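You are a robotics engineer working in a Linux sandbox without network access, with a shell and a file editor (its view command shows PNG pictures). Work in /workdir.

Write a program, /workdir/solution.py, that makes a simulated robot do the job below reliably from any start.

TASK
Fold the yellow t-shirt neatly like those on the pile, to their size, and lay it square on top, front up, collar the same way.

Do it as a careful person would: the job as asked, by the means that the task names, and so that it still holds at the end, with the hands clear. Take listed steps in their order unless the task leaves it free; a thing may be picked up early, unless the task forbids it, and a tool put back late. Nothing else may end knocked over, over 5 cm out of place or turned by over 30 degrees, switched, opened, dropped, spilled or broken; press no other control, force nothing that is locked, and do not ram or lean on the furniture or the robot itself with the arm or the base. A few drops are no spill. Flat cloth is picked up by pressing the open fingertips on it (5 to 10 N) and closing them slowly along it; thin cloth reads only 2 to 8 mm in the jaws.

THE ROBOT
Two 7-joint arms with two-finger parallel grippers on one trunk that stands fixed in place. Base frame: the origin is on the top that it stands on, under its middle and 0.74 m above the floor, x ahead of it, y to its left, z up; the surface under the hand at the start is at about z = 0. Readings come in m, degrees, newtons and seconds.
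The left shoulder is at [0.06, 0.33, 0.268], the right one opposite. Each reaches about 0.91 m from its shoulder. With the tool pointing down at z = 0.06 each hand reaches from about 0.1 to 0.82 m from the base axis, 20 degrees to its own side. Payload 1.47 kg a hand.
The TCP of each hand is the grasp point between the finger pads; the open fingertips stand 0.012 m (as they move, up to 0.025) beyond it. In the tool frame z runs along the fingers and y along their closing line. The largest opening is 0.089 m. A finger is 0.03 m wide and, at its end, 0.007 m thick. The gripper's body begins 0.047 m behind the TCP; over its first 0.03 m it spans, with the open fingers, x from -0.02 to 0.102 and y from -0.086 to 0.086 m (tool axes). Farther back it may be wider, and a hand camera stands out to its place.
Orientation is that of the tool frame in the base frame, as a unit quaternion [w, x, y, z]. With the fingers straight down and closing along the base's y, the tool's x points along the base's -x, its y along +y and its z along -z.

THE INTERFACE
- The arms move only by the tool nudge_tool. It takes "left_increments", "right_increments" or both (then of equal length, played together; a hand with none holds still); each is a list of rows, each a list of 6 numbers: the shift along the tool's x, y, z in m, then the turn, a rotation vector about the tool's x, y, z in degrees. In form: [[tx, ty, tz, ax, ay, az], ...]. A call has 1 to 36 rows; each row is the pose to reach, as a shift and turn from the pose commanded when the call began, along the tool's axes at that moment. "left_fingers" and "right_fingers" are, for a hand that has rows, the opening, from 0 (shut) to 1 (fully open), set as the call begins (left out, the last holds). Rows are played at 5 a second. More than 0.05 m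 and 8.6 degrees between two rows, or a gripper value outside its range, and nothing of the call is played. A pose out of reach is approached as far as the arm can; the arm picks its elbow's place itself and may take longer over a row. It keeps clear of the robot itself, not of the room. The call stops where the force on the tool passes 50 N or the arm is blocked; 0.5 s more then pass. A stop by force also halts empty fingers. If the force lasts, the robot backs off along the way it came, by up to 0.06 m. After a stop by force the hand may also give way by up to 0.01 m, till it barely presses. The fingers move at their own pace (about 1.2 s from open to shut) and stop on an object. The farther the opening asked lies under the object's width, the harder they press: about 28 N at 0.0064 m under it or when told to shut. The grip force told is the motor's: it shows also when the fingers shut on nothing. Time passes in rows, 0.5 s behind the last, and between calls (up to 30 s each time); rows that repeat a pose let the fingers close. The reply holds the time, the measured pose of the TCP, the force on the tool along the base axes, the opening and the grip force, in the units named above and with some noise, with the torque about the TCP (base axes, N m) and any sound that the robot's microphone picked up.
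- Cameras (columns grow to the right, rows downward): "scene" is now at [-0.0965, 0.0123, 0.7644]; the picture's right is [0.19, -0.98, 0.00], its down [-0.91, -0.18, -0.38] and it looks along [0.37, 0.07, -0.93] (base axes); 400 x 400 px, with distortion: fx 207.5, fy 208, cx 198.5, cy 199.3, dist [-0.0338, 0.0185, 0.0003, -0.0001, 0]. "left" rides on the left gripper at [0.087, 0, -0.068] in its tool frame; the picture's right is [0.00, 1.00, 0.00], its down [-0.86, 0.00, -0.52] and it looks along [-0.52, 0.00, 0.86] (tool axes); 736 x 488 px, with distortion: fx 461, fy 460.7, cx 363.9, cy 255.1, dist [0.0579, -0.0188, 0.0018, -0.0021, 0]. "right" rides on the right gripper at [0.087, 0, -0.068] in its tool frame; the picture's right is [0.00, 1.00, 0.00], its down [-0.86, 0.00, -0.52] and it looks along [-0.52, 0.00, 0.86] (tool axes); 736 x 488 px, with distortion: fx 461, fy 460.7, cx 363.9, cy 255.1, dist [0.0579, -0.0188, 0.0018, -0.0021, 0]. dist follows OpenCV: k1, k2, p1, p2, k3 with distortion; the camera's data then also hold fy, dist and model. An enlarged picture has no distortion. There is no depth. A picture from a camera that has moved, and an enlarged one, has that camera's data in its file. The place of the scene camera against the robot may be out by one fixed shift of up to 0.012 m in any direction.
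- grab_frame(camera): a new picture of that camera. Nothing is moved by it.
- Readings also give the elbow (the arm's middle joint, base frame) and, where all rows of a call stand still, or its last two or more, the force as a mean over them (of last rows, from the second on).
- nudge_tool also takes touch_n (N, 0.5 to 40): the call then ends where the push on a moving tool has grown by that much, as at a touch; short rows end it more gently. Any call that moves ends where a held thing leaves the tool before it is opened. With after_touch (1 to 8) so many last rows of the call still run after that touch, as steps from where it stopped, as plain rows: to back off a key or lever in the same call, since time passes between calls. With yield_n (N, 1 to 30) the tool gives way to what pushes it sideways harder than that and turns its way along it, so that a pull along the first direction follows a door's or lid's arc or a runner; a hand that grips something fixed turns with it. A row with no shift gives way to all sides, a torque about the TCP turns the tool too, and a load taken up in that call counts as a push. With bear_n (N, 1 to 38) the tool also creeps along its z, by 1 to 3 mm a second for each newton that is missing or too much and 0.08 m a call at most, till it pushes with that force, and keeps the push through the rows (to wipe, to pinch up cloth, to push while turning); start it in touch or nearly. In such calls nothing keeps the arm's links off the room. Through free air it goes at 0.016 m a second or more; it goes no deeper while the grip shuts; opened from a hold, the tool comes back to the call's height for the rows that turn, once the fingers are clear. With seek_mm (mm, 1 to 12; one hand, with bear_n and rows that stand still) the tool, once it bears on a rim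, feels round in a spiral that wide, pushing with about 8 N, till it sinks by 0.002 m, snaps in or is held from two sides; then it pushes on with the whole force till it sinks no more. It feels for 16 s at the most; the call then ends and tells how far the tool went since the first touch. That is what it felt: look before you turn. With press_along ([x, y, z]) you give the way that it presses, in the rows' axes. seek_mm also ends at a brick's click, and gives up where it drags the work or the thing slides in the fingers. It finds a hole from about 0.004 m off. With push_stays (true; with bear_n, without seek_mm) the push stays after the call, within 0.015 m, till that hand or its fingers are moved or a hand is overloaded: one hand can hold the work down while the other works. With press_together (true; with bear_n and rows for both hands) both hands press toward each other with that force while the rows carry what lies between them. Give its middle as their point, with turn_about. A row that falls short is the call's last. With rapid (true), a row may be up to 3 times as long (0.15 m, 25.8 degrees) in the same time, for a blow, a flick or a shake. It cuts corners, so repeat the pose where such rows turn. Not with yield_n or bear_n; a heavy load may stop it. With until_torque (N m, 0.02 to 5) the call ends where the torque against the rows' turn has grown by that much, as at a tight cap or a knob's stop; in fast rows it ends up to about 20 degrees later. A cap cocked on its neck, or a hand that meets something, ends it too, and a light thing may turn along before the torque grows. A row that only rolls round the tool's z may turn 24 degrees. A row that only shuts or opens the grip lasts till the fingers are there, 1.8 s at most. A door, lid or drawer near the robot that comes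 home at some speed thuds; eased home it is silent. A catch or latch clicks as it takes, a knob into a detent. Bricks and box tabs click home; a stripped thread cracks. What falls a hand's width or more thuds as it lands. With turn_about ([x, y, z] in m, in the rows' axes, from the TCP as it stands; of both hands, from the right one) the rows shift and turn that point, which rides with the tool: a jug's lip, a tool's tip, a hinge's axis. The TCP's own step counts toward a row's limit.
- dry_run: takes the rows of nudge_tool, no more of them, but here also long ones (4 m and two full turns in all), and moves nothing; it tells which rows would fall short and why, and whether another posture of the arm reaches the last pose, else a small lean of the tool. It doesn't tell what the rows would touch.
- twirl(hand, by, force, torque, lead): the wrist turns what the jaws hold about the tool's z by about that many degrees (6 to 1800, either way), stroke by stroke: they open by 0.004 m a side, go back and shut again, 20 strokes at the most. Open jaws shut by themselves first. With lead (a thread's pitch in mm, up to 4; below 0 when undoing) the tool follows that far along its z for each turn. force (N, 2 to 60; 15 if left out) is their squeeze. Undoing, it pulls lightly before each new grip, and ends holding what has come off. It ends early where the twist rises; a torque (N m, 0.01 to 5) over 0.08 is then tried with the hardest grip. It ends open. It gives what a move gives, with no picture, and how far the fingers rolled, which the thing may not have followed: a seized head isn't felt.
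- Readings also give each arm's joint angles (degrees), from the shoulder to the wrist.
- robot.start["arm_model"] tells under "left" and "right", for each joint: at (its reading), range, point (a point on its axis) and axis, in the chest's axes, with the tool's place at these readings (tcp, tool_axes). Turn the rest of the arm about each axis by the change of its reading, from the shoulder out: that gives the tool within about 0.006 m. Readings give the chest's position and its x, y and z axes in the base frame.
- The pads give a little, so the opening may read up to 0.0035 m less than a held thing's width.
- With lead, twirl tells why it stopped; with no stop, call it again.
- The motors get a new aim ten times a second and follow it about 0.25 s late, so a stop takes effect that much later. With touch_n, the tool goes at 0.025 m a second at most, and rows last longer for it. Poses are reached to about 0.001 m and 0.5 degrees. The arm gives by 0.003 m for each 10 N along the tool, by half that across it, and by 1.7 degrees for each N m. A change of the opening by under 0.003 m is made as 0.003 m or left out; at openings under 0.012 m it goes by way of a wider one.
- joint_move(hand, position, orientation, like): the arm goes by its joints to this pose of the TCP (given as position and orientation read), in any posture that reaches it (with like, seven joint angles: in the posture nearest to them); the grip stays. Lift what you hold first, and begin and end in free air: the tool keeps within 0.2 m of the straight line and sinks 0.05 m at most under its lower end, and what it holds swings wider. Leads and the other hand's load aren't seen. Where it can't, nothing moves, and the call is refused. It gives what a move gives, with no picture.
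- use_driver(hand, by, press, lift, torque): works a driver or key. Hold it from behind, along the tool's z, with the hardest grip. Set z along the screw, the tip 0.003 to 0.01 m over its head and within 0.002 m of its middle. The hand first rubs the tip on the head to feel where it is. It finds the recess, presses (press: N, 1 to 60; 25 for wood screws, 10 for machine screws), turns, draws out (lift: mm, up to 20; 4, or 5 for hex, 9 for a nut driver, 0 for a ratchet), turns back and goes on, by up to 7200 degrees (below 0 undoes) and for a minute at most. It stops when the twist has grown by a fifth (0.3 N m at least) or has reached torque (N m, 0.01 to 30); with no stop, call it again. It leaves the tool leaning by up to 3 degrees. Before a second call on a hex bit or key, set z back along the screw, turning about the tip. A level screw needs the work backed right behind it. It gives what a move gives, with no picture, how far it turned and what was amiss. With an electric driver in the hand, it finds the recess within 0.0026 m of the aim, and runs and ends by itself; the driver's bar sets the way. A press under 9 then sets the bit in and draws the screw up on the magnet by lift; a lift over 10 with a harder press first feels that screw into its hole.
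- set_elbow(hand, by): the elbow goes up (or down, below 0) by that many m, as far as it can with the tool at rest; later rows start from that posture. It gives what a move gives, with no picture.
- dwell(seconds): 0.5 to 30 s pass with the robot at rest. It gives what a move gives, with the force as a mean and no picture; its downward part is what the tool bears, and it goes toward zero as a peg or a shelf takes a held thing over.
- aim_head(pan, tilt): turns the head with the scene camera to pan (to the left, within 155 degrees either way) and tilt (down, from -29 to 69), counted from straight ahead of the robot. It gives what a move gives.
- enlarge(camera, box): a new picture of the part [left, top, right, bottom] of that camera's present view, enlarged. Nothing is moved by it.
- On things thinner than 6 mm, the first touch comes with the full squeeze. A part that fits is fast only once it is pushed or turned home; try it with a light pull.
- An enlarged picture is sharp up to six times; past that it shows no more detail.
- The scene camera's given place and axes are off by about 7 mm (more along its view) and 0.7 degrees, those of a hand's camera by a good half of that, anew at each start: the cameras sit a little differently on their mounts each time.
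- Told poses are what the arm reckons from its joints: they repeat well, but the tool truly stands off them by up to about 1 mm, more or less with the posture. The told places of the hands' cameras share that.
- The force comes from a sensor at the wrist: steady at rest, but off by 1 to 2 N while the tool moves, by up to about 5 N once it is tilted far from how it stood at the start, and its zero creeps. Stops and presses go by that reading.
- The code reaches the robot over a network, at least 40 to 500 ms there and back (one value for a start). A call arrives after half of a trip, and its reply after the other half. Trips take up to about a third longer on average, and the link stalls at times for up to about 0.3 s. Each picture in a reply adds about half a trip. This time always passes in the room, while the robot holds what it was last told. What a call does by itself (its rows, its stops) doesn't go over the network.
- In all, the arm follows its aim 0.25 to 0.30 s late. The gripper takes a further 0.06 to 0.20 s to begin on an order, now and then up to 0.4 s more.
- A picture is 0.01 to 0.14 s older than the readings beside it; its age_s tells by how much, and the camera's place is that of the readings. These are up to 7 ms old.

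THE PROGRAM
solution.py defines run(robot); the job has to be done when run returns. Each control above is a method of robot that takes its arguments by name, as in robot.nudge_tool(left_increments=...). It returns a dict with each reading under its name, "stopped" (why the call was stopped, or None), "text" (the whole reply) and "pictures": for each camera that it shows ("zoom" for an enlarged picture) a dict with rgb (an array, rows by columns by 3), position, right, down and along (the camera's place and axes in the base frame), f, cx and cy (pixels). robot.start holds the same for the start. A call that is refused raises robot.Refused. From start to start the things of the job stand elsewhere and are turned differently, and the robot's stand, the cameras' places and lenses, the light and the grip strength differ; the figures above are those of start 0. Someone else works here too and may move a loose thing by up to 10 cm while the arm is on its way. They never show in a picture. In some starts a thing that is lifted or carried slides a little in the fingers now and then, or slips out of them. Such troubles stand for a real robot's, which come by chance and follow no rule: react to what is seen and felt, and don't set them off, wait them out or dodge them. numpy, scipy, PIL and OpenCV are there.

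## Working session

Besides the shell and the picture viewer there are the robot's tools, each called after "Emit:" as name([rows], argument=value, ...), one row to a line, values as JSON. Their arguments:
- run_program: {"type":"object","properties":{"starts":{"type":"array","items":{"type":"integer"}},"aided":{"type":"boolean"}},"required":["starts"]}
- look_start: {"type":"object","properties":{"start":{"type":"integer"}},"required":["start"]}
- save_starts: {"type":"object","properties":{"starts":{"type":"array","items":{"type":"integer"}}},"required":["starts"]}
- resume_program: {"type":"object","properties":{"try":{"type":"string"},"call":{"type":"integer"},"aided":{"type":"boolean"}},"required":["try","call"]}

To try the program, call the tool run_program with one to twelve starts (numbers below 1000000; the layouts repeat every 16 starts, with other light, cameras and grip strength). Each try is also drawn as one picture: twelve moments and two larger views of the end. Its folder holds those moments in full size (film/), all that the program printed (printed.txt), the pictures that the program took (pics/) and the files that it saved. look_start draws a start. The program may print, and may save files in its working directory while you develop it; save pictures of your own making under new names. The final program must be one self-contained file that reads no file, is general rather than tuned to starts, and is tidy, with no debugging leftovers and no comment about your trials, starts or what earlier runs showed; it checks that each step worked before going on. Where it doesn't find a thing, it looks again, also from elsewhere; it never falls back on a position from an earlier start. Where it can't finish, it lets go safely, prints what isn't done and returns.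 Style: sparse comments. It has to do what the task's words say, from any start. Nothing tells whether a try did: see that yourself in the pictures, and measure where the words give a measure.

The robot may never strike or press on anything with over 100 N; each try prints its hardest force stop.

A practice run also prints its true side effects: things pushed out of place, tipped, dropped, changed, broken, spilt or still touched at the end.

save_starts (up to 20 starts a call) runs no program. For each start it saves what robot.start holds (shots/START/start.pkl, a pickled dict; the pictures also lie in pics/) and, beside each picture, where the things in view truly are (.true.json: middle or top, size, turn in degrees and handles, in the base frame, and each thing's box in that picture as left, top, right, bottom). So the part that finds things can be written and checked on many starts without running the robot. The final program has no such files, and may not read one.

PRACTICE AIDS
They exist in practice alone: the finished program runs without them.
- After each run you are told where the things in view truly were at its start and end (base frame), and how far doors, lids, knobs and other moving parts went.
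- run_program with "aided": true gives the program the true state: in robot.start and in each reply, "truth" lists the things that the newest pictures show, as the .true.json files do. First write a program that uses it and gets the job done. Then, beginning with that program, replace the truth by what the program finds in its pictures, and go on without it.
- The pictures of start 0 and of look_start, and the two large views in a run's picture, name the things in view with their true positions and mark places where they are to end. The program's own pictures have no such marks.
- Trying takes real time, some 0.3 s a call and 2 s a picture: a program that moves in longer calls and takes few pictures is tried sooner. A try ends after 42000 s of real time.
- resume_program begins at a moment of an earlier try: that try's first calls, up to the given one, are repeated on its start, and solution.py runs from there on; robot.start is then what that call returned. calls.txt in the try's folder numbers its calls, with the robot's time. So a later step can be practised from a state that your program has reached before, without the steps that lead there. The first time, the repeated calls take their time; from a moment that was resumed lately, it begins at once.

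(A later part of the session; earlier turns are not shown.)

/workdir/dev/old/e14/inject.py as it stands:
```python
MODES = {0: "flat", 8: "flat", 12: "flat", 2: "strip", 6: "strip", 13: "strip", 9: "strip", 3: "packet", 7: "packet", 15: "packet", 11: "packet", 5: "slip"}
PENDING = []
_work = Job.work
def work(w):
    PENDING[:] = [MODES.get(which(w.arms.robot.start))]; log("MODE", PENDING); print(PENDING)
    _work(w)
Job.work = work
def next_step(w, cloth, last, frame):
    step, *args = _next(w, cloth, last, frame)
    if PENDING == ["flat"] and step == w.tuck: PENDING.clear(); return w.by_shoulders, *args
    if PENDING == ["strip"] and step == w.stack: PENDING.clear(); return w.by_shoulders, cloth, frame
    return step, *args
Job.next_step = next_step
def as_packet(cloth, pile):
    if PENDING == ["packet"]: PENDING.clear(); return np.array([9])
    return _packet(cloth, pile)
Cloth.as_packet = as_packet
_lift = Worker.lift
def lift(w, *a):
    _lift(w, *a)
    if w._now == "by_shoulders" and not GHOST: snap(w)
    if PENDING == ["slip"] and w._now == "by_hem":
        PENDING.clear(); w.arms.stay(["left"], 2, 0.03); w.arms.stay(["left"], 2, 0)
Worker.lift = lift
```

```bash
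cd /workdir/dev; cat p4.py p5.py p6.py
```

```text
class Worker:
    """What the hands do with cloth, whatever the step."""

    def __init__(self, robot):
        table, wood = find_table(robot.start["pictures"]["scene"])
        self.arms = Arms(robot, table)
        self.eyes = Eyes(self.arms, wood)
        self.pile = None
        self.held = {}
        self.refuge = None

    @property
    def table(self):
        return self.arms.table

    def go(self, goals, **options):
        self.check_arrival(goals, self.arms.move(goals, **options))

    def check_arrival(self, goals, stopped):
        miss = max(norm(self.arms.pose(hand)[:3] - way[-1][:3]) for hand, way in goals.items())
        if miss > 0.02:
            raise Trouble(f"a hand fell short by {miss:.2f} m: {stopped}")

    def travel(self, poses):
        """Moves the empty hands one after the other, first the one that has room."""
        def blocked(hand):
            return faults(self.table, {**self.arms.poses(), hand: poses[hand]})[-1]

        for hand in sorted(poses, key=blocked):
            if norm((self.arms.pose(hand) - poses[hand]) * (1, 1, 1, 1e-3, 1e-3, 1e-3)) > 0.005:
                self.check_arrival({hand: [poses[hand]]}, self.arms.travel(hand, poses[hand]))

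    def park(self, opening=None):
        """Takes the hands up and out of the camera's way."""
        lifted, parked = {}, {}
        for hand, pose in self.arms.poses().items():
            ways = -SIDE[hand] * np.arange(0, 60, 5)
            spots = BASE[hand] + 0.34 * unit(ways)
            best = np.argmax(np.minimum(inside(self.table, spots), 0.15))
            pointing = axes(pose)[2]
            pose[:3] += pointing * over(0.15 - pose[2]) / min(pointing[2], -0.7)
            lifted[hand] = [pose]
            parked[hand] = joined(spots[best], 0.33, np.clip(pose[3], ways[best] - 90, ways[best] + 90), 0, 0)
        self.arms.move(lifted, opening=opening)
        self.travel(parked)

    def set_up(self):
        """Finds the table, and the scene camera's true place from where it sees the fingertips."""
        self.arms.call("aim_head", pan=0, tilt=60)
        self.park(opening=0)
        self.eyes.look()
        eye, middle, sightings = self.eyes.scene["position"][:2], self.table.mean(0), []
        for x, y in ((0.46, 0.28), (0.24, 0.13), (0.42, 0.12)):
            goals = {}
            for hand in HANDS:
                spots = np.linspace((x, SIDE[hand] * y), middle, 20)
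                spot = spots[np.argmax(np.minimum(inside(self.table, spots), 0.16))]
                goals[hand] = [joined(spot, 0.14, angle(spot - eye), *(-25 * unit(angle(spot - eye))))]
            self.arms.move(goals)
            for pose in self.arms.poses().values():
                picture = self.eyes.zoom(pose[None, :3])
                *points, match = find_tips(picture, pose)
                if match > 0.85:
                    sightings.append((picture, *points))
            if len(sightings) >= 4:
                break
        self.eyes.fix = camera_fix(sightings)
        self.park(opening=OPEN)
        self.eyes.look()
        self.arms.table, self.eyes.wood = find_table(self.eyes.scene)

    def look_behind(self, cloth):
        """Looks back at the cloth from its far side with a hand's camera."""
        way = angle(cloth.centre - self.eyes.scene["position"][:2])
        views = [(hand, upright(hand, joined(cloth.centre + 0.12 * unit(way + turn), 0.27), way + turn), turn)
                 for hand in HANDS for turn in (0, -30, 30)]
        hand, pose, _ = min(views, key=lambda v: faults(self.table, {v[0]: v[1]}).sum() + 1e-4 * abs(v[2])
                            + 1e-3 * norm(v[1][4:]) + 0.01 * norm(v[1][:2] - BASE[v[0]]))
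        self.travel({hand: pose})
        return self.eyes.carved(cloth, hand)

    def press_and_shut(self, hands, force):
        for _ in range(9):
            self.arms.stay(hands, 4, bear_n=force)
            if min(self.arms.force(hand)[2] for hand in hands) > 0.6 * force:
                break
        for _ in range(3):
            self.arms.stay(hands, 1, 0, bear_n=force)
            if max(map(self.arms.width, hands)) < 0.01:
                break

    def pinch(self, plan, z, opening, least, force=6, bends=(0, 0), toes=(0, 0), retry=(0, 0)):
        """Presses the open fingertips on the cloth and shuts them, again where they hold less than the least."""
        arms = self.arms
        ways = {}
        for hand, pose in poses_on(plan.line, plan.offsets, toes).items():
            floor = z + PACKET_TOP * (inside(self.pile.corners, pose[:2]) > -0.012)
            # Near its base the hand comes in higher, where the elbow can stay upright.
            hover = np.interp(norm(pose[:2] - BASE[hand]), (0.27, 0.36), (0.22, 0.11))
            ways[hand] = joined(pose[:2], floor + np.linspace(hover, 0, 4), pose[3] + bends[HANDS.index(hand)], *pose[4:])
        ways = eased(self.table, ways, {}, level=True)
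        low = {hand: way[-1] for hand, way in ways.items()}
        self.travel({hand: way[0] for hand, way in ways.items()})
        self.go({hand: [low[hand]] for hand in HANDS}, opening=opening, level=True, step=0.02)
        if self.eyes.moved(yellow, CLOTH_TOP):
            raise Trouble("the shirt has moved")
        self.press_and_shut(HANDS, force)
        thin = [hand for hand in HANDS if arms.width(hand) < least]
        if thin:
            arms.stay(thin, 1, opening + 0.005, bear_n=2)
            arms.move({hand: [low[hand] + (0, 0, 0.01, 0, 0, 0), low[hand] + (*retry, 0, 0, 0, 0)] for hand in thin}, step=0.02)
            self.press_and_shut(thin, force + 2)
        self.held = {hand: pose[3] - self.line()[3] for hand, pose in arms.poses().items()}
        self.refuge = self.line()
        self.check_hold()

    def line(self):
        left, right = self.arms.poses().values()
        return line_between(left[:2], right[:2], (left[2] + right[2]) / 2)

    def check_hold(self):
        if any(self.arms.width(hand) < 0.001 for hand in self.held):
            raise Trouble("the cloth is not in the fingers")

    def through(self, lines, toes=(0, 0)):
        """The hands' goals for taking the held cloth through the lines, with the fingers leaning inward by the toes."""
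        keys = np.vstack([self.line(), *lines])
        keys = np.concatenate([np.linspace(a, b, 2 + int(abs(b[3] - a[3]) / 6.4))[1:] for a, b in zip(keys, keys[1:])])
        return poses_on(keys, self.held, toes)

    def carry(self, lines, toes=(0, 0), step=0.035):
        self.go(self.through(lines, toes), step=step, stiff=any(toes))
        self.check_hold()

    def lift(self, toward, line, toes=(0, 0)):
        """Peels the held cloth off the table toward a point, and takes it to the line."""
        now = self.line()
        self.carry([joined(toward, line[2], *now[3:]), joined(line[:4], now[4])], toes)

    def tauten(self, most, step):
        """Draws the hands apart till the cloth pulls on them. Returns their distance."""
        apart = most / 2 * unit(self.line()[3] + 90)
        self.arms.move({hand: [pose + (*(SIDE[hand] * apart), 0, 0, 0, 0)] for hand, pose in self.arms.poses().items()},
                       step=step, touch_n=2.5)
        self.check_hold()
        return self.line()[4]

    def let_go(self, away=(0, 0, 0), opening=0.05):
        self.held = {}
        self.arms.stay(HANDS, 1, opening)
        if np.any(away):
            self.arms.move({hand: [pose + (*away, 0, 0, 0)] for hand, pose in self.arms.poses().items()}, step=0.012)

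    def pat(self, offsets, lines):
        """Presses the fingertips lightly on the cloth at each line."""
        for line in lines:
            now, goals = self.arms.poses(), poses_on(line, offsets, (0, 0))
            self.arms.move({hand: [joined(pose[:2], line[2] + 0.05, *pose[3:]) for pose in (now[hand], goals[hand])]
                            for hand in HANDS})
            self.arms.move({hand: [goal] for hand, goal in goals.items()}, step=0.007, touch_n=10)

    def put_down(self):
        """Lowers what hangs from the hands where it came from, and takes them clear. Returns whether the cloth was moved."""
        now = self.line()
        moved = bool(self.held) and norm(now[:3] - self.refuge[:3]) > 0.02
        if moved and now[2] > 0.08:
            heights = now[2], self.refuge[2] + 0.06
            self.arms.move(self.through([joined(self.refuge[:2], z, self.refuge[3], now[4]) for z in heights]))
        self.let_go()
        self.park()
        return moved


HANG = 0.395            # of the shirt below the hands, held by its hem or shoulders
TUCK_BITE, STACK_BITE = 0.04, 0.06      # the jaws' opening before they pinch
SWELL = 0.018           # by which the strip widens as it is folded in half
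HANG_TOE = 11           # fingers that point inward keep the tucked sides shut while the strip hangs
LAID_TOE, MAX_PINCH_TOE = 3, 12
HEAP_AREA = 0.06        # a shirt that covers less of the table is a heap
MAX_STEPS, REFOLD_STEPS = 14, 6

# The hands' paths as they lay the cloth: how far they have still to go, and their height.
CUFFS_PATH = [(0.26, 0.35), (0.27, 0.285), (0.13, 0.215), (0.02, 0.13), (0, 0.02)]
FLAT_PATH = [(HANG + 0.035, HANG + 0.065), (HANG + 0.04, HANG + 0.015), (HANG - 0.02, HANG - 0.03), (0.04, 0.035), (0, 0.018)]
PATS = [(down, PILE_TOP + 0.004) for down in (0.075, 0.04, 0.005)]


def tuck_path(panel):
    return [(panel - 0.18, panel + 0.19), (panel - 0.058, panel + 0.065), (panel + 0.03, panel - 0.005),
            (panel - 0.03, panel - 0.025), (0.04, 0.04), (0, 0.014)]


def stack_path(drop):
    return [(drop - 0.01, PILE_TOP + drop + 0.06), (drop + 0.01, PILE_TOP + drop + 0.01),
            (drop - 0.04, PILE_TOP + drop - 0.025), (0.03, PILE_TOP + 0.038), (0, PILE_TOP + 0.021)]


class Job(Worker):
    """The steps of the job. Each returns the frame in which it has left the shirt."""

    @property
    def panel(self):
        """From the pinch for the first side fold to the second one."""
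        return self.pile.width - SWELL - 0.015

    @property
    def fold(self):
        """From the neck down to the cross fold."""
        return self.pile.length + 0.006

    def stack_lay(self):
        drop = self.fold - STACK_BITE / 2
        frames = Frame([self.pile.at(0, drop - 0.003)], [self.pile.heading + 180])
        return Lay(self.table, stack_path(drop), 0.14, frames, np.zeros(1))

    def tuck_lays(self):
        """The lays for a shirt held along its left and along its right side."""
        half = np.array([(0.195, -0.025), (0.225, 0.005), (0.225, 0.14), (0.195, 0.17)])
        footprint = np.vstack([half, half[::-1] * (-1, 1)])
        room = placements(self.table, self.pile, footprint, (0.19 * BOTH, -0.06))
        stack = self.stack_lay()

        def stacking(frames, side):
            ends, costs = (frames.at(0, -0.015), frames.at(0, 0.125)), []
            for order in BOTH:
                start = line_between(*ends[::order], 0.015)
                lay = lines_along(stack.frames, -order * side, stack.width, stack.path[::2])
                costs.append(least_cost(self.table, start, *lay) + 5 * least_cost(self.table, start))
            return np.min(costs, 0)

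        return {side: Lay(self.table, tuck_path(self.panel), 0.37, *room, lambda frames, side=side: stacking(frames, side))
                for side in BOTH}

    def spread(self, cloth):
        """Lifts a heap by its two farthest ends, which are the sleeves as a rule, and draws it out."""
        cloth = self.look_behind(cloth)
        ends = cloth.ends()
        inward = np.array([cloth.inward(end) for end in ends])

        def hem_pinch(frames):
            corners = frames.at(0.125, 0.19), frames.at(-0.125, 0.19)
            return np.min([least_cost(self.table, line_between(*corners[::order], 0), skew=90) for order in BOTH], 0)

        footprint = np.array([(0.21, -0.03), (0.15, 0.26), (-0.15, 0.26), (-0.21, -0.03)])
        room = placements(self.table, self.pile, footprint, (0.21 * BOTH, -0.02))
        spots = ends + np.linspace(0.015, 0.03, 6)[:, None, None] * inward
        spots = spots[np.argmin(np.maximum(inside(self.pile.corners, spots), -0.026), 0), [0, 1]]
        plan = Lay(self.table, CUFFS_PATH, 0.41, *room, hem_pinch).plan(spots, self.pile.up)
        bends = [np.clip(wrap(angle(inward[np.argmin(norm(ends - tips[:2]))]) - plan.line[3] - 90, 180), -25, 25)
                 for tips in tips_of(plan.line).values()]
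        self.pinch(plan, 0.012, 0.03, 0.0025, bends=bends)
        self.held = plan.offsets
        self.lift(plan.line[:2], plan.lines(plan.line[4])[0])
        width = self.tauten(0.52 - plan.line[4], 0.045)
        self.carry(plan.lines(width - 0.01))
        self.let_go()
        return Frame(plan.frame.at(0, 0.22 - LENGTH), plan.frame.heading)

    def lay_flat(self, spots, lead, toward, by_hem):
        """Hangs the shirt by its hem or its shoulders and lays it out where its sides can be tucked under."""
        def shirt(frames):
            return Frame(frames.at(0, HANG if by_hem else HANG - LENGTH), frames.heading + 180 * by_hem)

        tucks = [(side, lay.best(facing)) for side, lay in self.tuck_lays().items() for facing in BOTH]

        def tucking(frames):
            costs = []
            for side, tuck in tucks:
                if tuck:
                    edge = Frame(shirt(frames).at(side * self.panel / 2, 0.225), shirt(frames).heading + 90 * side)
                    start, first = lines_along(edge, tuck.facing, 0.37, [(0, 0)])[0], tuck.lines(0.37)[0]
                    costs.append(tuck.cost + least_cost(self.table, start, (start + first) / 2, first))
            return np.min(costs, 0)

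        footprint = SHIRT + (0, 0.04) * (SHIRT[:, 1:] == LENGTH) + (0, HANG - LENGTH)
        if by_hem:
            footprint = (0, HANG) - SHIRT + (0, 0.035) * (SHIRT[:, 1:] == 0)
        room = placements(self.table, self.pile, footprint, (0.14 * BOTH, 0))
        plan = Lay(self.table, FLAT_PATH, norm(spots[0] - spots[1]), *room, tucking, skew=90 * by_hem).plan(spots, lead)
        inward, width = toward - spots.mean(0), plan.line[4]
        self.pinch(plan, 0.012, 0.04 if by_hem else 0.03, 0.0032, retry=0.008 * inward / norm(inward))
        self.lift(toward, plan.lines(width)[0])
        if width < 0.21:
            width = self.tauten(0.25 - width, 0.006)
        self.carry(plan.lines(width), step=0.025)
        self.let_go()
        return shirt(plan.frame)

    def by_hem(self, cloth, frame):
        corners = np.array([cloth.farthest(0.7 * side * frame.across - frame.up) for side in BOTH])
        hem = Frame(corners.mean(0), angle(corners[0] - corners[1]) - 90)
        spots = cloth.edge(hem.at(BOTH * (norm(corners[0] - corners[1]) / 2 - 0.032), -0.08), -hem.up, 0.028)
        return self.lay_flat(spots, -hem.up, hem.at(0, -0.15), True)

    def by_shoulders(self, cloth, frame, turn_over=False):
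        """Pinches beside the collar where the shirt is folded, so that the sleeves can drop out."""
        across = np.clip(cloth.sides(frame, 0.15).mean() - 0.035, 0.065, 0.1)
        spots = cloth.edge(frame.at(cloth.collar(frame)[0] + across * BOTH, 0.15), frame.up, 0.014)
        return self.lay_flat(spots, -frame.up if turn_over else frame.up, frame.at(0, 0.17), False)

    def tuck(self, cloth, frame):
        """Hangs the shirt along one side fold, and lays it down in an S so that both sides end underneath."""
        choices = []
        collar = np.clip(cloth.collar(frame)[0], -0.018, 0.018)
        for side, lay in self.tuck_lays().items():
            spots = np.array([cloth.edge(frame.at(side * self.panel / 2 + shift, 0.2), way * frame.up, 0.026)
                              for way, shift in zip(BOTH, (collar, 0))])
            try:
                choices.append((lay.plan(spots, side * frame.across), side, frame.local(spots.mean(0))[1]))
            except Trouble:
                continue
        if not choices:
            raise Trouble("the hands cannot tuck the sides under from there")
        plan, side, middle = min(choices, key=lambda choice: choice[0].cost)
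        self.pinch(plan, 0.012, TUCK_BITE, 0.0032)
        self.lift(plan.line[:2] - 0.15 * side * frame.across, plan.lines(plan.line[4])[0])
        self.carry(plan.lines(self.tauten(0.04, 0.003)), step=0.02)
        self.let_go(away=(*(0.04 * plan.frame.up), 0.006), opening=0.025)
        return Frame(plan.frame.at(-side * middle, (self.panel - TUCK_BITE) / 2), plan.frame.heading - 90 * side)

    def stack(self, cloth, frame):
        """Lifts the strip at its middle, so that it folds in half, and lays it on the pile."""
        rims = np.array([cloth.edge(frame.at(0, self.fold), side * frame.across) for side in BOTH])
        inset = min(0.022, (norm(rims[0] - rims[1]) - 0.13) / 2)
        plan = self.stack_lay().plan(rims - np.outer(BOTH, inset * frame.across), -frame.up)
        lines = np.array(plan.lines(plan.line[4]))
        hanging = eased(self.table, poses_on(lines, plan.offsets, (HANG_TOE, HANG_TOE)), {}, stiff=True)
        self.pinch(plan, 0.016, STACK_BITE, 0.006, force=8,
                   toes=np.clip(toes_of(hanging, lines[0, 3]) - HANG_TOE, 0, MAX_PINCH_TOE))
        width, toes = self.line()[4], over(toes_of(self.arms.poses(), plan.line[3]))
        self.lift(plan.line[:2], plan.lines(width)[0], toes + HANG_TOE)
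        self.arms.stay(HANDS, 3)
        if self.eyes.moved(blue, PILE_TOP):
            self.carry([joined(plan.line[:2], self.line()[2], plan.line[3], width)], toes + HANG_TOE)
            self.eyes.look()
            self.pile = self.eyes.pile()
            plan.frame = self.stack_lay().frames[0]
        self.carry(plan.lines(width)[:3], toes + HANG_TOE, step=0.02)
        self.carry(plan.lines(width)[3:], toes + LAID_TOE, step=0.02)
        self.let_go(away=(*(0.025 * plan.frame.up), 0.02), opening=0.032)
        self.pat(plan.offsets, lines_along(plan.frame, plan.facing, width, PATS))
        return self.pile

    def look(self, height):
        """Finds the pile and the shirt, turning the head where they are not in sight."""
        for pan in (25, -25, 0):
            self.eyes.look()
            try:
                cloth = self.eyes.cloth(height)
                if not self.pile or inside(self.pile.corners, cloth.points).max() < 0.01:
                    self.pile = self.eyes.pile()
                return cloth
            except Trouble as trouble:
                missing = trouble
                self.arms.call("aim_head", pan=pan, tilt=60)
        raise missing

    def next_step(self, cloth, last, frame):
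        """Chooses a step from how the shirt lies and from the last step. Returns it and its arguments."""
        if last == self.spread:
            return self.by_hem, cloth, frame
        if cloth.boat and last == self.tuck:
            strip, flaws = cloth.as_strip(cloth.boat, self.pile.width - SWELL)
            if flaws.max() < 1:
                return self.stack, cloth, strip
        if cloth.boat and last in (self.tuck, self.stack):
            return self.by_shoulders, cloth, frame
        if cloth.area < HEAP_AREA or not (cloth.boat or frame):
            return self.spread, cloth
        frame, flaws = cloth.as_flat(cloth.boat or frame)
        if flaws.max() < 1:
            return (self.tuck, cloth, frame) if cloth.boat else (self.by_shoulders, cloth, frame, True)
        return self.by_hem if last == self.by_shoulders else self.by_shoulders, cloth, frame

    def work(self):
        """Takes step after step, each chosen from a new look, till the shirt lies on the pile."""
        self.set_up()
        last = frame = None
        failures = 0
        for steps_left in range(MAX_STEPS, -1, -1):
            stacked = last == self.stack
            cloth = self.look(PACKET_TOP if stacked else CLOTH_TOP)
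            if stacked and cloth.as_packet(self.pile).max() < 1:
                return
            if steps_left < (REFOLD_STEPS if stacked else 1):
                raise Trouble("the shirt does not lie neatly folded on the pile")
            step, *args = self.next_step(cloth, last, frame) if failures < 2 else (self.spread, cloth)
            try:
                last, frame, failures = step, step(*args), 0
                self.park()
            except (Trouble, self.arms.robot.Refused) as trouble:
                print(f"{step.__name__} did not work: {trouble}")
                failures += 1
                if self.put_down():
                    last = frame = None


def run(robot):
    job = Job(robot)
    try:
        job.work()
        print("The shirt lies folded on the pile.")
    except (Trouble, robot.Refused) as trouble:
        print(f"Not done: {trouble}")
        if job.held:
            job.let_go()
```

```bash
cd /workdir/dev; cat t19.py t20.py t21.py final_ends.py; ls /workdir /workdir/tries 2>/dev/null | head -60
```

```text
"""t19.py RUNS: flat shirts and strips of any build, found again in the zoom pictures; cached in /tmp/fs_RUN.pkl"""
import sys,glob,json,pickle,cv2,numpy as np
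exec(''.join(open('/workdir/dev/'+f).read() for f in ('p1.py','p2.py','p3.py')))
def load(f):
    cam={k:(np.array(v) if isinstance(v,list) else v) for k,v in json.load(open(f)).items()}
    cam['rgb']=cv2.imread(f[:-4]+'png')[...,::-1].copy(); return cam
class A: pass
num=lambda f:int(f.split('/')[-1].split('_')[0])
for run in sys.argv[1:]:
  out={}
  for d in sorted(glob.glob('/workdir/runs/'+run+'_*')):
    scenes=sorted(glob.glob(d+'/pics/*_scene.json')); zooms=sorted(glob.glob(d+'/pics/*_zoom.json'))
    a=A(); a.table,wood=find_table(load(scenes[-1])); e=Eyes(a,wood); found=[]
    for z in zooms:
        before=[s for s in scenes if num(s)==num(z)-1]
        if not before: continue
        e.scene=load(before[0]); cam=load(z); e.zoom=lambda pts:cam
        try: c=e.cloth(0.008)
        except Exception: continue
        found.append((z,c.grid.origin,c.grid.size,np.packbits(c.mask),None if not c.boat else (c.boat.neck,c.boat.heading),c.area))
    out[d]=found; print(d[-12:],['%d:%.3f%s'%(num(f[0]),f[5],'b' if f[4] else '') for f in found],flush=True)
  pickle.dump(out,open(f'/tmp/fs_{run}.pkl','wb'))
"""t20.py RUN/START...: flat shirt and strip pictures (after t19.py)"""
import sys
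exec(open('/workdir/dev/t19.py').read().split('for run in')[0])
np.set_printoptions(precision=2,suppress=True,linewidth=220)
def cloth(f):
    z,origin,size,bits,boat,area=f
    g=Grid(origin+size*0.0015/2,size*0.0015/2,0.0015); m=np.unpackbits(bits)[:size*size].reshape(size,size)>0
    return Cloth(g,m,boat and Frame(*boat))
def stages(d,cache={}):
    run=d.split('/')[-1][:3]
    if run not in cache: cache[run]=pickle.load(open(f'/tmp/fs_{run}.pkl','rb'))
    F=cache[run][d]; k=[i for i,f in enumerate(F) if f[5]>0.115 and f[4]]
    if not k: return None
    k=k[-1]; s=[f for f in F[k+1:] if 0.06<f[5]<0.1 and f[4]]
    return (F[k],s[0],F[-1],F[k-1]) if s else None
if __name__=='__main__':
  ims=[]; S=310
  for name in sys.argv[1:]:
    flat,strip,_,_=stages('/workdir/runs/%s_start%s'%tuple(name.split('/'))); c,s=cloth(flat),cloth(strip)
    f,a=c.as_flat(c.boat); g,b=s.as_strip(s.boat,0.171); t=np.linspace(-0.25,0.25,S); U,V=np.meshgrid(-t,t+0.215)
    im=np.vstack([sample(load(x[0]),joined(fr.at(U,V),0.008)) for x,fr in ((flat,f),(strip,g))]).copy()
    cv2.putText(im,name,(3,14),0,0.5,(255,0,0),1); ims.append(im); print(name,a,b)
  cols=6; ims+=[0*ims[0]]*(-len(ims)%cols)
  cv2.imwrite('/tmp/m.png',np.vstack([np.hstack(ims[i:i+cols]) for i in range(0,len(ims),cols)])[...,::-1])
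"""t21.py RUNS: table of strip features against the packet's"""
import sys
args=sys.argv[1:]; __name__='x'
exec(open('/workdir/dev/t20.py').read())
rows=[]
for run in args:
  for d in sorted(glob.glob('/workdir/runs/'+run+'_*')):
    st=stages(d)
    if not st: print(d,'none'); continue
    c,s=cloth(st[0]),cloth(st[1]); g,b=s.as_strip(s.boat,0.171); f=c.as_flat(c.boat)[0]
    w=s.sides(g,np.linspace(0.06,0.39,12)); corner=s.sides(g,np.array([0.035,0.045])).mean(1)-np.median(w,1)
    n=int(d.split('start')[1])
    rows.append((corner.min(),'%s/%d L%d'%(run,n,n%16),'corner',1000*corner,'boat %.0f collar %.0f width %.0f ptp %.0f'%tuple(1000*np.array([s.off_middle(g),s.collar(g)[0],w.sum(0).mean(),np.ptp(w.sum(0))])),'strip',g.neck,'%.0f'%g.heading,'flat',f.neck,'%.0f'%f.heading))
for r in sorted(rows,key=lambda r:r[0]): print(*r[1:])
"""final_ends.py RUN: last zoom of a plain build, rectified in the frame of the pile as last seen; prints sizes in cm"""
import sys,glob,json,cv2,numpy as np
exec(''.join(open('/workdir/dev/'+f).read() for f in ('p1.py','p2.py','p3.py')))
def load(f):
    cam={k:(np.array(v) if isinstance(v,list) else v) for k,v in json.load(open(f)).items()}
    cam['rgb']=cv2.imread(f[:-4]+'png')[...,::-1].copy(); return cam
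class A: pass
S=460; ims=[]
for d in sorted(glob.glob('/workdir/runs/'+sys.argv[1]+'_*')):
    scenes=sorted(glob.glob(d+'/pics/*_scene.json')); zooms=sorted(glob.glob(d+'/pics/*_zoom.json'))
    num=lambda f:int(f.split('/')[-1].split('_')[0])
    a=A(); a.table,wood=find_table(load(scenes[-1])); e=Eyes(a,wood); P=None
    for z in zooms[-2::-1]:
        e.scene=load([s for s in scenes if num(s)<num(z)][-1]); cam=load(z); e.zoom=lambda pts:cam
        try:
            P=e.pile()
            if abs(P.width-0.189)<0.01 and abs(P.length-0.229)<0.01: break
        except Exception as x: pass
    e.scene=load(scenes[-1]); cam=load(zooms[-1]); e.zoom=lambda pts:cam
    c=e.cloth(0.06); across,down=P.local(c.outline); downs=np.linspace(0.05,0.2,7); s=c.sides(P,downs); med=np.median(s,1)
    print(d[-3:],'pile %.1fx%.1f | packet %.1f (%.1f..%.1f) x %.1f | edges L %+.1f R %+.1f collar %+.1f fold %+.1f | widest beyond pile L %+.1f R %+.1f | collar off %+.1f | turn %+.1f'%(
        *(100*np.array([P.width,P.length,med.sum(),s.sum(0).min(),s.sum(0).max(),np.ptp(down),*(med-P.width/2),-down.min(),down.max()-P.length,across.max()-P.width/2,-across.min()-P.width/2,c.collar(P)[0]])),
        np.degrees(np.polyfit(downs,(s[0]-s[1])/2,1)[0])))
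    half=0.16;m=0.115
    t=np.linspace(-half,half,S); U,V=np.meshgrid(-t,t+m)
    im=sample(cam,joined(P.at(U,V),0.062)).copy()
    px=lambda u,v:(int((half-u)/2/half*S),int((v-m+half)/2/half*S))
    cv2.rectangle(im,px(P.width/2,0),px(-P.width/2,P.length),(255,0,0),1)
    cv2.putText(im,d[-3:],(3,14),0,0.5,(255,0,0),1); ims.append(im)
cols=4; ims+=[0*ims[0]]*(-len(ims)%cols)
cv2.imwrite('/tmp/m.png',np.vstack([np.hstack(ims[i:i+cols]) for i in range(0,len(ims),cols)])[...,::-1])
/workdir:
dev
pics
runs
shots
solution.py
start0
```

```bash
cd /workdir; ls /tmp/fs_*.pkl; python3 dev/t21.py 016 017 018 020 021 022 023 024 2>&1 | cut -c1-150 | head -30
```

```text
/tmp/fs_016.pkl
/tmp/fs_017.pkl
/tmp/fs_018.pkl
/tmp/fs_020.pkl
/tmp/fs_021.pkl
/tmp/fs_022.pkl
/tmp/fs_023.pkl
/tmp/fs_024.pkl
023/217 L9 corner [-26.   -2.5] boat -19 collar -15 width 180 ptp 29 strip [ 0.3  -0.02] 111 flat [ 0.34 -0.04] 97
024/238 L14 corner [-23.5   3. ] boat -19 collar -22 width 186 ptp 22 strip [ 0.29 -0.07] 122 flat [ 0.33 -0.06] 109
021/160 L0 corner [  4. -18.] boat 12 collar 14 width 163 ptp 16 strip [ 0.63 -0.07] -30 flat [ 0.45 -0.05] -93
018/110 L14 corner [-15.   -2.5] boat -16 collar -8 width 181 ptp 16 strip [ 0.36 -0.08] 109 flat [ 0.35 -0.07] 108
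016/70 L6 corner [-14.   -0.5] boat -7 collar 3 width 171 ptp 10 strip [ 0.69 -0.2 ] -30 flat [ 0.57 -0.14] -40
022/190 L14 corner [-13.5   5.5] boat -7 collar 5 width 166 ptp 9 strip [ 0.33 -0.09] 109 flat [ 0.31 -0.09] 108
021/171 L11 corner [-12.5   6. ] boat -10 collar -7 width 169 ptp 8 strip [0.24 0.12] 120 flat [0.32 0.1 ] 101
017/59 L11 corner [-11.5  14. ] boat -9 collar 2 width 168 ptp 16 strip [0.23 0.12] 122 flat [0.35 0.11] 98
021/174 L14 corner [-10.5  -5. ] boat -11 collar -7 width 174 ptp 13 strip [ 0.36 -0.07] 110 flat [ 0.34 -0.07] 111
023/214 L6 corner [-9.5  1.5] boat -9 collar -10 width 174 ptp 6 strip [ 0.68 -0.22] -31 flat [ 0.56 -0.17] -44
016/43 L11 corner [-9.5  3.5] boat -8 collar 1 width 174 ptp 9 strip [0.23 0.12] 121 flat [0.35 0.04] 101
022/206 L14 corner [-9.   5.5] boat -9 collar -3 width 166 ptp 14 strip [ 0.35 -0.05] 110 flat [ 0.33 -0.05] 111
023/218 L10 corner [-9.  3.] boat -4 collar 1 width 168 ptp 7 strip [0.16 0.03] 141 flat [0.33 0.1 ] 101
016/55 L7 corner [ 2.  -8.5] boat 6 collar 5 width 174 ptp 6 strip [ 0.69 -0.17] -31 flat [ 0.53 -0.11] -49
017/86 L6 corner [-8.5  3.5] boat -6 collar -5 width 172 ptp 11 strip [ 0.71 -0.21] -29 flat [ 0.58 -0.17] -41
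023/213 L5 corner [-8.5 -2. ] boat -5 collar 8 width 165 ptp 8 strip [0.21 0.04] 140 flat [0.27 0.1 ] 121
020/153 L9 corner [-8.5 12.5] boat -13 collar -11 width 160 ptp 9 strip [ 0.3  -0.07] 112 flat [ 0.33 -0.01] 101
022/179 L3 corner [-8.5  8. ] boat -14 collar -4 width 160 ptp 10 strip [0.24 0.01] 132 flat [0.3  0.04] 111
016/46 L14 corner [-8.  4.] boat -9 collar 2 width 173 ptp 4 strip [ 0.34 -0.06] 111 flat [ 0.33 -0.04] 109
017/71 L7 corner [ 4. -8.] boat 13 collar 13 width 170 ptp 7 strip [ 0.67 -0.16] -30 flat [ 0.51 -0.12] -51
018/109 L13 corner [ 3. -8.] boat -1 collar 4 width 169 ptp 4 strip [ 0.65 -0.09] -30 flat [ 0.46 -0.04] -94
020/144 L0 corner [ 4.5 -8. ] boat 2 collar 4 width 166 ptp 7 strip [ 0.68 -0.07] -31 flat [ 0.5  -0.05] -91
024/237 L13 corner [ 4.5 -8. ] boat -4 collar 0 width 171 ptp 6 strip [ 0.66 -0.07] -30 flat [ 0.45 -0.05] -94
018/103 L7 corner [ 1.5 -8. ] boat 9 collar 8 width 174 ptp 15 strip [ 0.67 -0.2 ] -33 flat [ 0.52 -0.14] -50
020/145 L1 corner [-8.  7.] boat -6 collar -7 width 163 ptp 11 strip [0.19 0.04] 142 flat [0.26 0.09] 121
024/233 L9 corner [-7.5  3. ] boat -14 collar -4 width 172 ptp 7 strip [ 0.3  -0.01] 112 flat [ 0.35 -0.05] 98
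018/102 L6 corner [-7.   2.5] boat -8 collar -8 width 165 ptp 4 strip [ 0.69 -0.21] -30 flat [ 0.57 -0.16] -41
023/209 L1 corner [-7.   1.5] boat -3 collar 2 width 169 ptp 9 strip [0.19 0.05] 139 flat [0.26 0.08] 121
016/44 L12 corner [-7. -1.] boat -1 collar 6 width 173 ptp 15 strip [0.21 0.12] 119 flat [0.3  0.02] 101
020/158 L14 corner [-6.5 -5.5] boat -3 collar 14 width 161 ptp 24 strip [ 0.37 -0.06] 109 flat [ 0.34 -0.06] 111
```

```bash
cd /workdir; for r in 021 022 023 024; do python3 dev/final_ends.py $r; done 2>&1 | cut -c1-190
```

```text
160 pile 18.7x22.5 | packet 17.9 (16.9..18.7) x 22.8 | edges L -0.4 R -0.5 collar -0.7 fold +1.1 | widest beyond pile L +0.6 R -0.3 | collar off +0.9 | turn -3.4
161 pile 18.7x22.9 | packet 19.1 (17.3..20.0) x 24.0 | edges L +0.4 R -0.1 collar +0.4 fold +0.7 | widest beyond pile L +0.7 R +0.6 | collar off -0.3 | turn +4.4
162 pile 18.5x22.5 | packet 18.0 (17.0..18.5) x 23.7 | edges L -0.2 R -0.4 collar +0.7 fold +0.5 | widest beyond pile L +0.3 R +0.1 | collar off +0.6 | turn +1.4
163 pile 19.0x22.9 | packet 17.1 (16.6..18.0) x 24.8 | edges L -0.5 R -1.4 collar +0.8 fold +1.0 | widest beyond pile L +0.7 R -1.3 | collar off +1.5 | turn -3.7
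164 pile 18.6x22.4 | packet 18.1 (17.4..19.4) x 23.9 | edges L +0.2 R -0.7 collar +0.9 fold +0.7 | widest beyond pile L +0.7 R +0.1 | collar off +2.3 | turn -1.7
165 pile 18.8x22.8 | packet 19.0 (17.0..20.3) x 24.7 | edges L -0.2 R +0.4 collar +1.0 fold +0.9 | widest beyond pile L +0.3 R +1.3 | collar off +0.9 | turn +1.0
166 pile 19.1x22.7 | packet 18.6 (17.5..19.0) x 23.3 | edges L -0.8 R +0.4 collar -0.5 fold +1.0 | widest beyond pile L -0.7 R +1.4 | collar off -0.3 | turn +5.2
168 pile 18.7x22.6 | packet 19.0 (17.0..20.4) x 24.1 | edges L +0.6 R -0.2 collar +0.9 fold +0.6 | widest beyond pile L +0.9 R +0.8 | collar off +0.3 | turn +3.8
169 pile 18.6x22.5 | packet 19.2 (17.7..20.5) x 23.9 | edges L +0.7 R -0.1 collar +0.8 fold +0.7 | widest beyond pile L +1.6 R +0.6 | collar off +0.1 | turn +1.1
171 pile 19.2x23.2 | packet 19.6 (17.4..21.0) x 24.6 | edges L -0.0 R +0.4 collar +0.6 fold +0.8 | widest beyond pile L +0.3 R +1.4 | collar off -1.2 | turn +3.5
174 pile 19.1x23.0 | packet 19.5 (18.3..20.4) x 24.5 | edges L +0.0 R +0.3 collar +1.3 fold +0.2 | widest beyond pile L +0.6 R +0.9 | collar off +0.4 | turn +2.0
175 pile 18.6x22.5 | packet 17.8 (17.1..19.5) x 23.9 | edges L -0.8 R -0.0 collar +0.0 fold +1.4 | widest beyond pile L -0.1 R +1.1 | collar off +0.9 | turn +0.0
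177 pile 18.7x22.6 | packet 18.0 (16.3..19.7) x 23.4 | edges L -0.5 R -0.1 collar +0.5 fold +0.3 | widest beyond pile L +0.9 R +0.3 | collar off -1.0 | turn -0.1
179 pile 18.8x22.6 | packet 18.6 (16.6..20.4) x 25.2 | edges L -0.5 R +0.3 collar +1.6 fold +1.0 | widest beyond pile L -0.0 R +1.6 | collar off +0.2 | turn +2.7
183 pile 19.1x23.0 | packet 19.0 (17.6..19.5) x 24.6 | edges L +0.3 R -0.3 collar +0.3 fold +1.3 | widest beyond pile L +1.4 R -0.2 | collar off +1.5 | turn -0.3
184 pile 18.8x22.7 | packet 17.6 (16.3..19.5) x 24.1 | edges L -0.8 R -0.4 collar +1.1 fold +0.3 | widest beyond pile L +0.3 R +0.5 | collar off +0.3 | turn +1.5
185 pile 19.0x23.0 | packet 18.3 (16.7..19.4) x 24.3 | edges L -0.5 R -0.2 collar +1.1 fold +0.2 | widest beyond pile L +0.3 R +0.0 | collar off +0.7 | turn +0.6
186 pile 18.9x22.8 | packet 17.6 (16.1..18.7) x 25.6 | edges L -0.4 R -0.8 collar +1.7 fold +1.0 | widest beyond pile L +0.1 R -0.3 | collar off +0.8 | turn -1.3
188 pile 18.7x22.7 | packet 18.0 (15.9..20.6) x 24.2 | edges L +0.2 R -0.8 collar +1.0 fold +0.5 | widest beyond pile L +2.2 R +0.0 | collar off +0.1 | turn -2.7
189 pile 18.8x22.6 | packet 18.5 (17.2..19.2) x 23.8 | edges L -0.1 R -0.2 collar -0.1 fold +1.3 | widest beyond pile L +0.7 R -0.2 | collar off +0.4 | turn -2.8
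190 pile 19.2x22.9 | packet 19.0 (17.1..20.4) x 24.6 | edges L -0.5 R +0.3 collar +1.6 fold +0.1 | widest beyond pile L +0.0 R +1.2 | collar off +0.7 | turn +1.0
201 pile 18.9x23.0 | packet 18.7 (16.7..21.0) x 24.6 | edges L +0.5 R -0.8 collar +1.0 fold +0.6 | widest beyond pile L +2.0 R +0.3 | collar off +1.9 | turn -1.8
206 pile 18.8x22.7 | packet 17.9 (16.9..18.6) x 24.0 | edges L -0.8 R -0.1 collar +0.8 fold +0.4 | widest beyond pile L -0.5 R +0.6 | collar off -0.5 | turn +2.6
207 pile 18.4x22.2 | packet 17.4 (16.0..18.3) x 23.3 | edges L -0.2 R -0.8 collar -0.1 fold +1.2 | widest beyond pile L +0.6 R -0.5 | collar off +1.4 | turn -3.6
209 pile 18.0x22.6 | packet 17.9 (16.8..18.9) x 24.5 | edges L -0.2 R +0.1 collar +0.9 fold +1.0 | widest beyond pile L -0.1 R +0.8 | collar off -1.3 | turn +3.0
212 pile 18.7x22.6 | packet 18.1 (16.9..19.3) x 24.8 | edges L -0.4 R -0.3 collar +1.4 fold +0.7 | widest beyond pile L -0.1 R +0.7 | collar off -0.9 | turn +3.0
213 pile 18.8x22.9 | packet 18.1 (16.4..18.9) x 25.2 | edges L -0.0 R -0.7 collar +1.4 fold +1.0 | widest beyond pile L +0.4 R -0.1 | collar off +0.7 | turn +1.3
214 pile 18.9x22.6 | packet 18.9 (18.1..19.5) x 23.1 | edges L -0.1 R +0.2 collar -0.2 fold +0.7 | widest beyond pile L +0.2 R +0.4 | collar off -0.8 | turn +2.4
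215 pile 18.0x22.9 | packet 20.1 (18.4..20.5) x 25.3 | edges L +2.0 R +0.1 collar +0.4 fold +1.9 | widest beyond pile L +2.3 R +1.3 | collar off -1.0 | turn +9.6
216 pile 18.9x22.6 | packet 19.0 (18.0..19.7) x 23.7 | edges L +0.1 R +0.1 collar +1.0 fold +0.1 | widest beyond pile L +0.6 R +0.4 | collar off +0.8 | turn -1.1
217 pile 18.4x22.4 | packet 20.0 (18.6..20.6) x 24.0 | edges L +0.8 R +0.8 collar +0.9 fold +0.6 | widest beyond pile L +1.2 R +0.9 | collar off -0.9 | turn +2.5
218 pile 18.8x22.6 | packet 18.4 (17.3..19.1) x 25.4 | edges L -0.4 R +0.0 collar +1.9 fold +0.8 | widest beyond pile L -0.2 R +0.4 | collar off +0.3 | turn +1.4
219 pile 18.7x22.3 | packet 17.1 (16.0..18.5) x 23.4 | edges L -0.4 R -1.3 collar +0.7 fold +0.4 | widest beyond pile L +0.8 R -1.0 | collar off -0.4 | turn -2.3
220 pile 18.9x22.9 | packet 18.6 (17.3..19.9) x 24.5 | edges L -0.0 R -0.2 collar +0.8 fold +0.8 | widest beyond pile L +1.1 R +0.5 | collar off -0.1 | turn +1.1
222 pile 18.9x22.5 | packet 18.5 (17.3..19.2) x 23.7 | edges L +0.3 R -0.6 collar +0.9 fold +0.3 | widest beyond pile L +0.6 R -0.2 | collar off -1.0 | turn -0.6
223 pile 18.5x22.3 | packet 18.1 (16.7..18.5) x 22.9 | edges L +0.0 R -0.5 collar -0.9 fold +1.5 | widest beyond pile L +0.4 R -0.4 | collar off +1.1 | turn -1.8
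224 pile 18.7x22.6 | packet 17.8 (17.4..18.4) x 23.0 | edges L -0.6 R -0.2 collar -0.6 fold +1.0 | widest beyond pile L -0.1 R -0.1 | collar off +0.0 | turn +1.5
225 pile 18.8x22.7 | packet 19.2 (17.7..20.3) x 23.4 | edges L +0.5 R -0.1 collar +0.5 fold +0.2 | widest beyond pile L +1.2 R +0.3 | collar off -0.7 | turn -1.6
226 pile 18.9x22.8 | packet 18.2 (18.0..18.8) x 23.6 | edges L -0.4 R -0.4 collar +0.4 fold +0.5 | widest beyond pile L +0.2 R -0.1 | collar off +1.4 | turn -1.3
227 pile 19.2x23.1 | packet 19.4 (18.5..20.8) x 24.7 | edges L -0.2 R +0.4 collar +0.9 fold +0.7 | widest beyond pile L +0.9 R +0.8 | collar off -1.5 | turn -0.4
230 pile 18.7x22.3 | packet 19.4 (17.8..20.8) x 23.3 | edges L +0.5 R +0.1 collar +0.4 fold +0.5 | widest beyond pile L +1.3 R +0.6 | collar off +0.4 | turn -1.1
231 pile 18.6x22.5 | packet 18.9 (18.0..19.6) x 23.3 | edges L +0.5 R -0.2 collar +0.7 fold +0.1 | widest beyond pile L +0.9 R +0.1 | collar off +1.0 | turn -1.5
232 pile 19.1x23.0 | packet 19.5 (18.0..21.1) x 23.9 | edges L +0.5 R -0.0 collar +0.9 fold -0.0 | widest beyond pile L +2.2 R +0.5 | collar off +0.5 | turn -2.0
233 pile 18.7x22.7 | packet 18.8 (17.1..20.2) x 24.1 | edges L +0.1 R -0.1 collar +1.3 fold +0.1 | widest beyond pile L +0.7 R +0.7 | collar off +0.4 | turn +1.6
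236 pile 18.8x22.7 | packet 18.1 (16.9..18.8) x 24.2 | edges L -0.3 R -0.4 collar +0.9 fold +0.6 | widest beyond pile L +0.1 R +0.1 | collar off +1.1 | turn -0.2
237 pile 18.8x22.8 | packet 18.3 (17.3..19.0) x 23.7 | edges L -0.6 R +0.1 collar -0.1 fold +0.9 | widest beyond pile L -0.0 R +0.4 | collar off -0.7 | turn -1.7
238 pile 19.0x22.8 | packet 20.5 (19.2..22.3) x 24.8 | edges L +0.1 R +1.4 collar +1.4 fold +0.5 | widest beyond pile L +1.4 R +2.0 | collar off -3.1 | turn +1.3
239 pile 18.8x22.8 | packet 17.8 (16.8..18.5) x 24.1 | edges L -0.7 R -0.3 collar +0.5 fold +0.7 | widest beyond pile L -0.2 R +0.1 | collar off +0.5 | turn -0.3
```

```bash
cd /workdir; ls runs | tail -14; ls runs/024_start238 runs/024_start238/film; cat runs/024_start238/printed.txt; tail -5 runs/024_start238/calls.txt | cut -c1-200; cat dev/inject.py; cat dev/log.py | head -120
```

```text
023_start222
023_start223
024_start224
024_start225
024_start226
024_start227
024_start230
024_start231
024_start232
024_start233
024_start236
024_start237
024_start238
024_start239
runs/024_start238:
calls.txt
film
film.png
pics
printed.txt
solution.py

runs/024_start238/film:
00_0s.png
01_14s.png
02_26s.png
03_37s.png
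04_64s.png
05_87s.png
06_115s.png
07_134s.png
08_170s.png
09_193s.png
10_239s.png
11_257s.png
The shirt lies folded on the pile.
123 251.1 s nudge_tool
124 253.0 s joint_move
125 255.8 s joint_move
126 256.0 s grab_frame
127 256.5 s enlarge
MODES = {8: "flat", 13: "strip", 3: "packet", 5: "slip"}
PENDING = []
_work = Job.work
def work(w):
    PENDING[:] = [MODES.get(which(w.arms.robot.start))]; log("MODE", PENDING); print(PENDING)
    _work(w)
Job.work = work
def next_step(w, cloth, last, frame):
    step, *args = _next(w, cloth, last, frame)
    if PENDING == ["flat"] and step == w.tuck: PENDING.clear(); return w.by_shoulders, *args
    if PENDING == ["strip"] and step == w.stack: PENDING.clear(); return w.by_shoulders, cloth, frame
    return step, *args
Job.next_step = next_step
def as_packet(cloth, pile):
    if PENDING == ["packet"]: PENDING.clear(); return np.array([9])
    return _packet(cloth, pile)
Cloth.as_packet = as_packet
_lift = Worker.lift
def lift(w, *a):
    _lift(w, *a)
    if w._now == "by_shoulders" and not GHOST: snap(w)
    if PENDING == ["slip"] and w._now == "by_hem":
        PENDING.clear(); w.arms.stay(["left"], 2, 0.03); w.arms.stay(["left"], 2, 0)
Worker.lift = lift


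_look, _next, _run = Job.look, Job.next_step, run
def look(w, height):
    name, frame = getattr(w, "_last", None), getattr(w, "_frame", None)
    if time.time() - _T0 > 15000: raise Trouble("experiment out of time")
    if GHOST and name:
        g = Grid(frame.at(0, 0.2), 0.4, 0.0015)
        shape = {"spread": np.array([(.21, .19), (.15, .435), (-.15, .435), (-.21, .19)]), "tuck": STRIP, "stack": np.minimum(STRIP, 0.23)}.get(name, SHIRT)
        if name == "by_shoulders" and w._narrow: shape = SHIRT * (0.75, 1)
        return Cloth(g, g.draw(frame.at(*shape.T)), frame)
    cloth = (w.mock_look() if GHOST else _look(w, height))
    keep(w, TAGS.get(name, "start" if name is None else name), w.eyes.shirt, cloth, pile=(w.pile.neck, w.pile.heading, w.pile.width, w.pile.length), frame=None if frame is None else (frame.neck, frame.heading))
    if name == "stack": log("FLAWS packet", _packet(cloth, w.pile)); end(w)
    elif cloth.boat and name: log("FLAWS flat", cloth.as_flat(cloth.boat)[1], "strip", cloth.as_strip(cloth.boat, w.pile.width - SWELL)[1])
    return cloth
Job.look = look
_packet = Cloth.as_packet
def traced(name):
    f = getattr(Job, name)
    def step(w, *a):
        log("STEP", name); w._narrow = getattr(w, "_last", None) in ("tuck", "stack"); w._now = name
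        try:
            frame = f(w, *a)
        except Exception as e:
            log("TROUBLE", name, repr(e)); w._last = "failed " + name; raise
        w._last, w._frame = name, frame
        DATA.setdefault('frames', []).append((name, frame.neck, frame.heading))
        return frame
    step.__name__ = name
    setattr(Job, name, step)
for _n in ("spread", "by_hem", "by_shoulders", "tuck", "stack"): traced(_n)
def run(robot):
    try:
        _run(robot)
    except Exception as e:
        log(traceback.format_exc()); print("crashed", e)
    finally:
        pickle.dump(DATA, open("data.pkl", "wb"))
```

View /workdir/runs/024_start238/film.png

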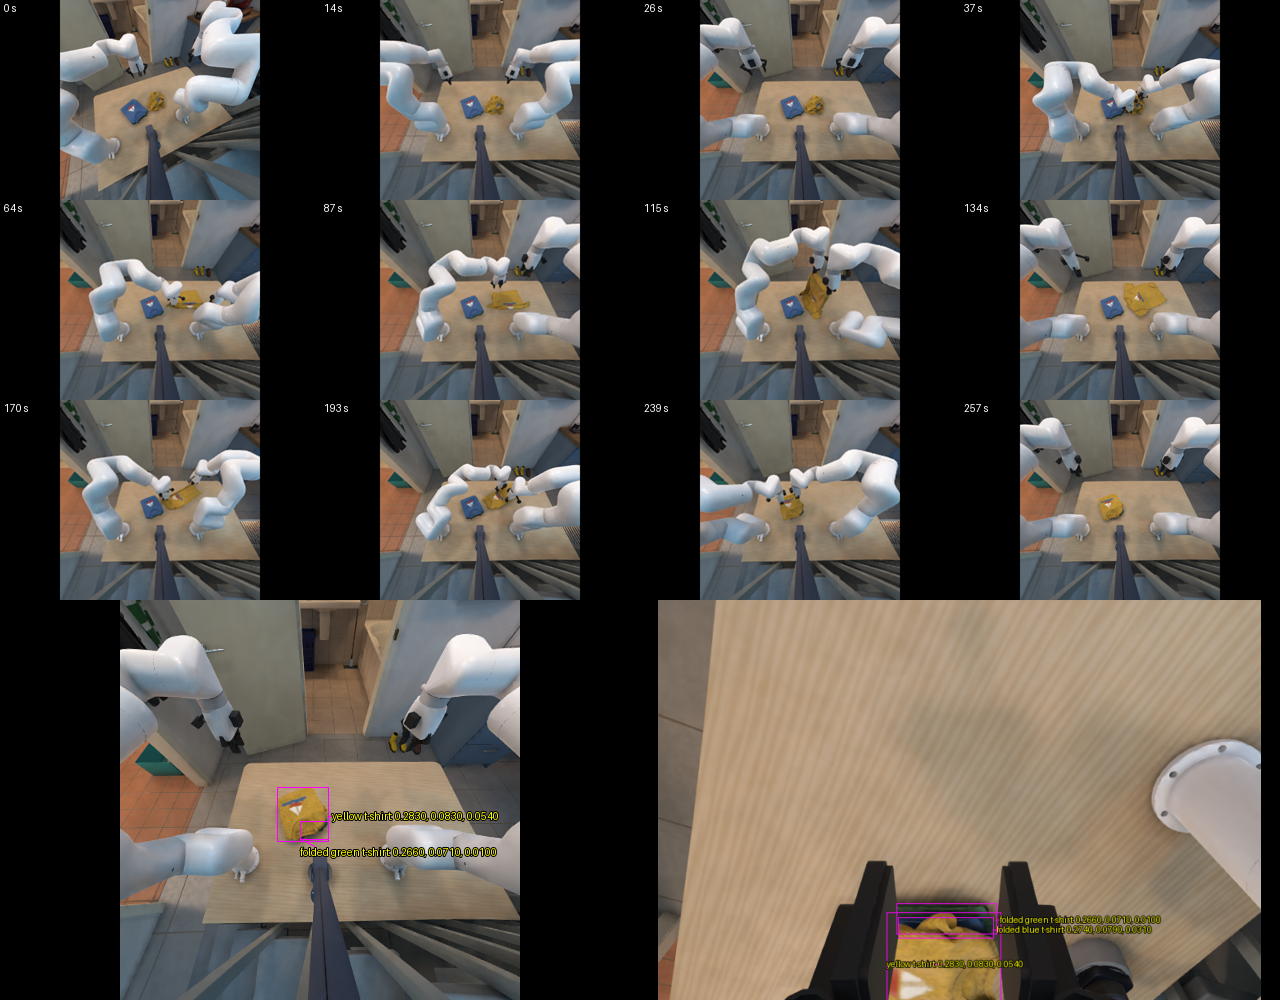

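```bash
cd /workdir; python3 dev/t20.py 024/238 023/217 021/160 018/110 022/190 021/174; cp /tmp/m.png /tmp/m1.png
```

```text
024/238 [0.43 0.04 0.23 0.16] [0.67 0.27 0.34 0.85]
023/217 [1.07 0.16 0.43 0.15] [0.42 0.3  0.28 0.86]
021/160 [0.36 0.2  0.23 0.16] [0.34 0.22 0.06 0.56]
018/110 [0.25 0.   0.13 0.3 ] [0.45 0.2  0.62 0.71]
022/190 [0.36 0.32 0.17 0.01] [0.24 0.18 0.6  0.32]
021/174 [0.43 0.12 0.2  0.29] [0.11 0.32 0.46 0.49]
```

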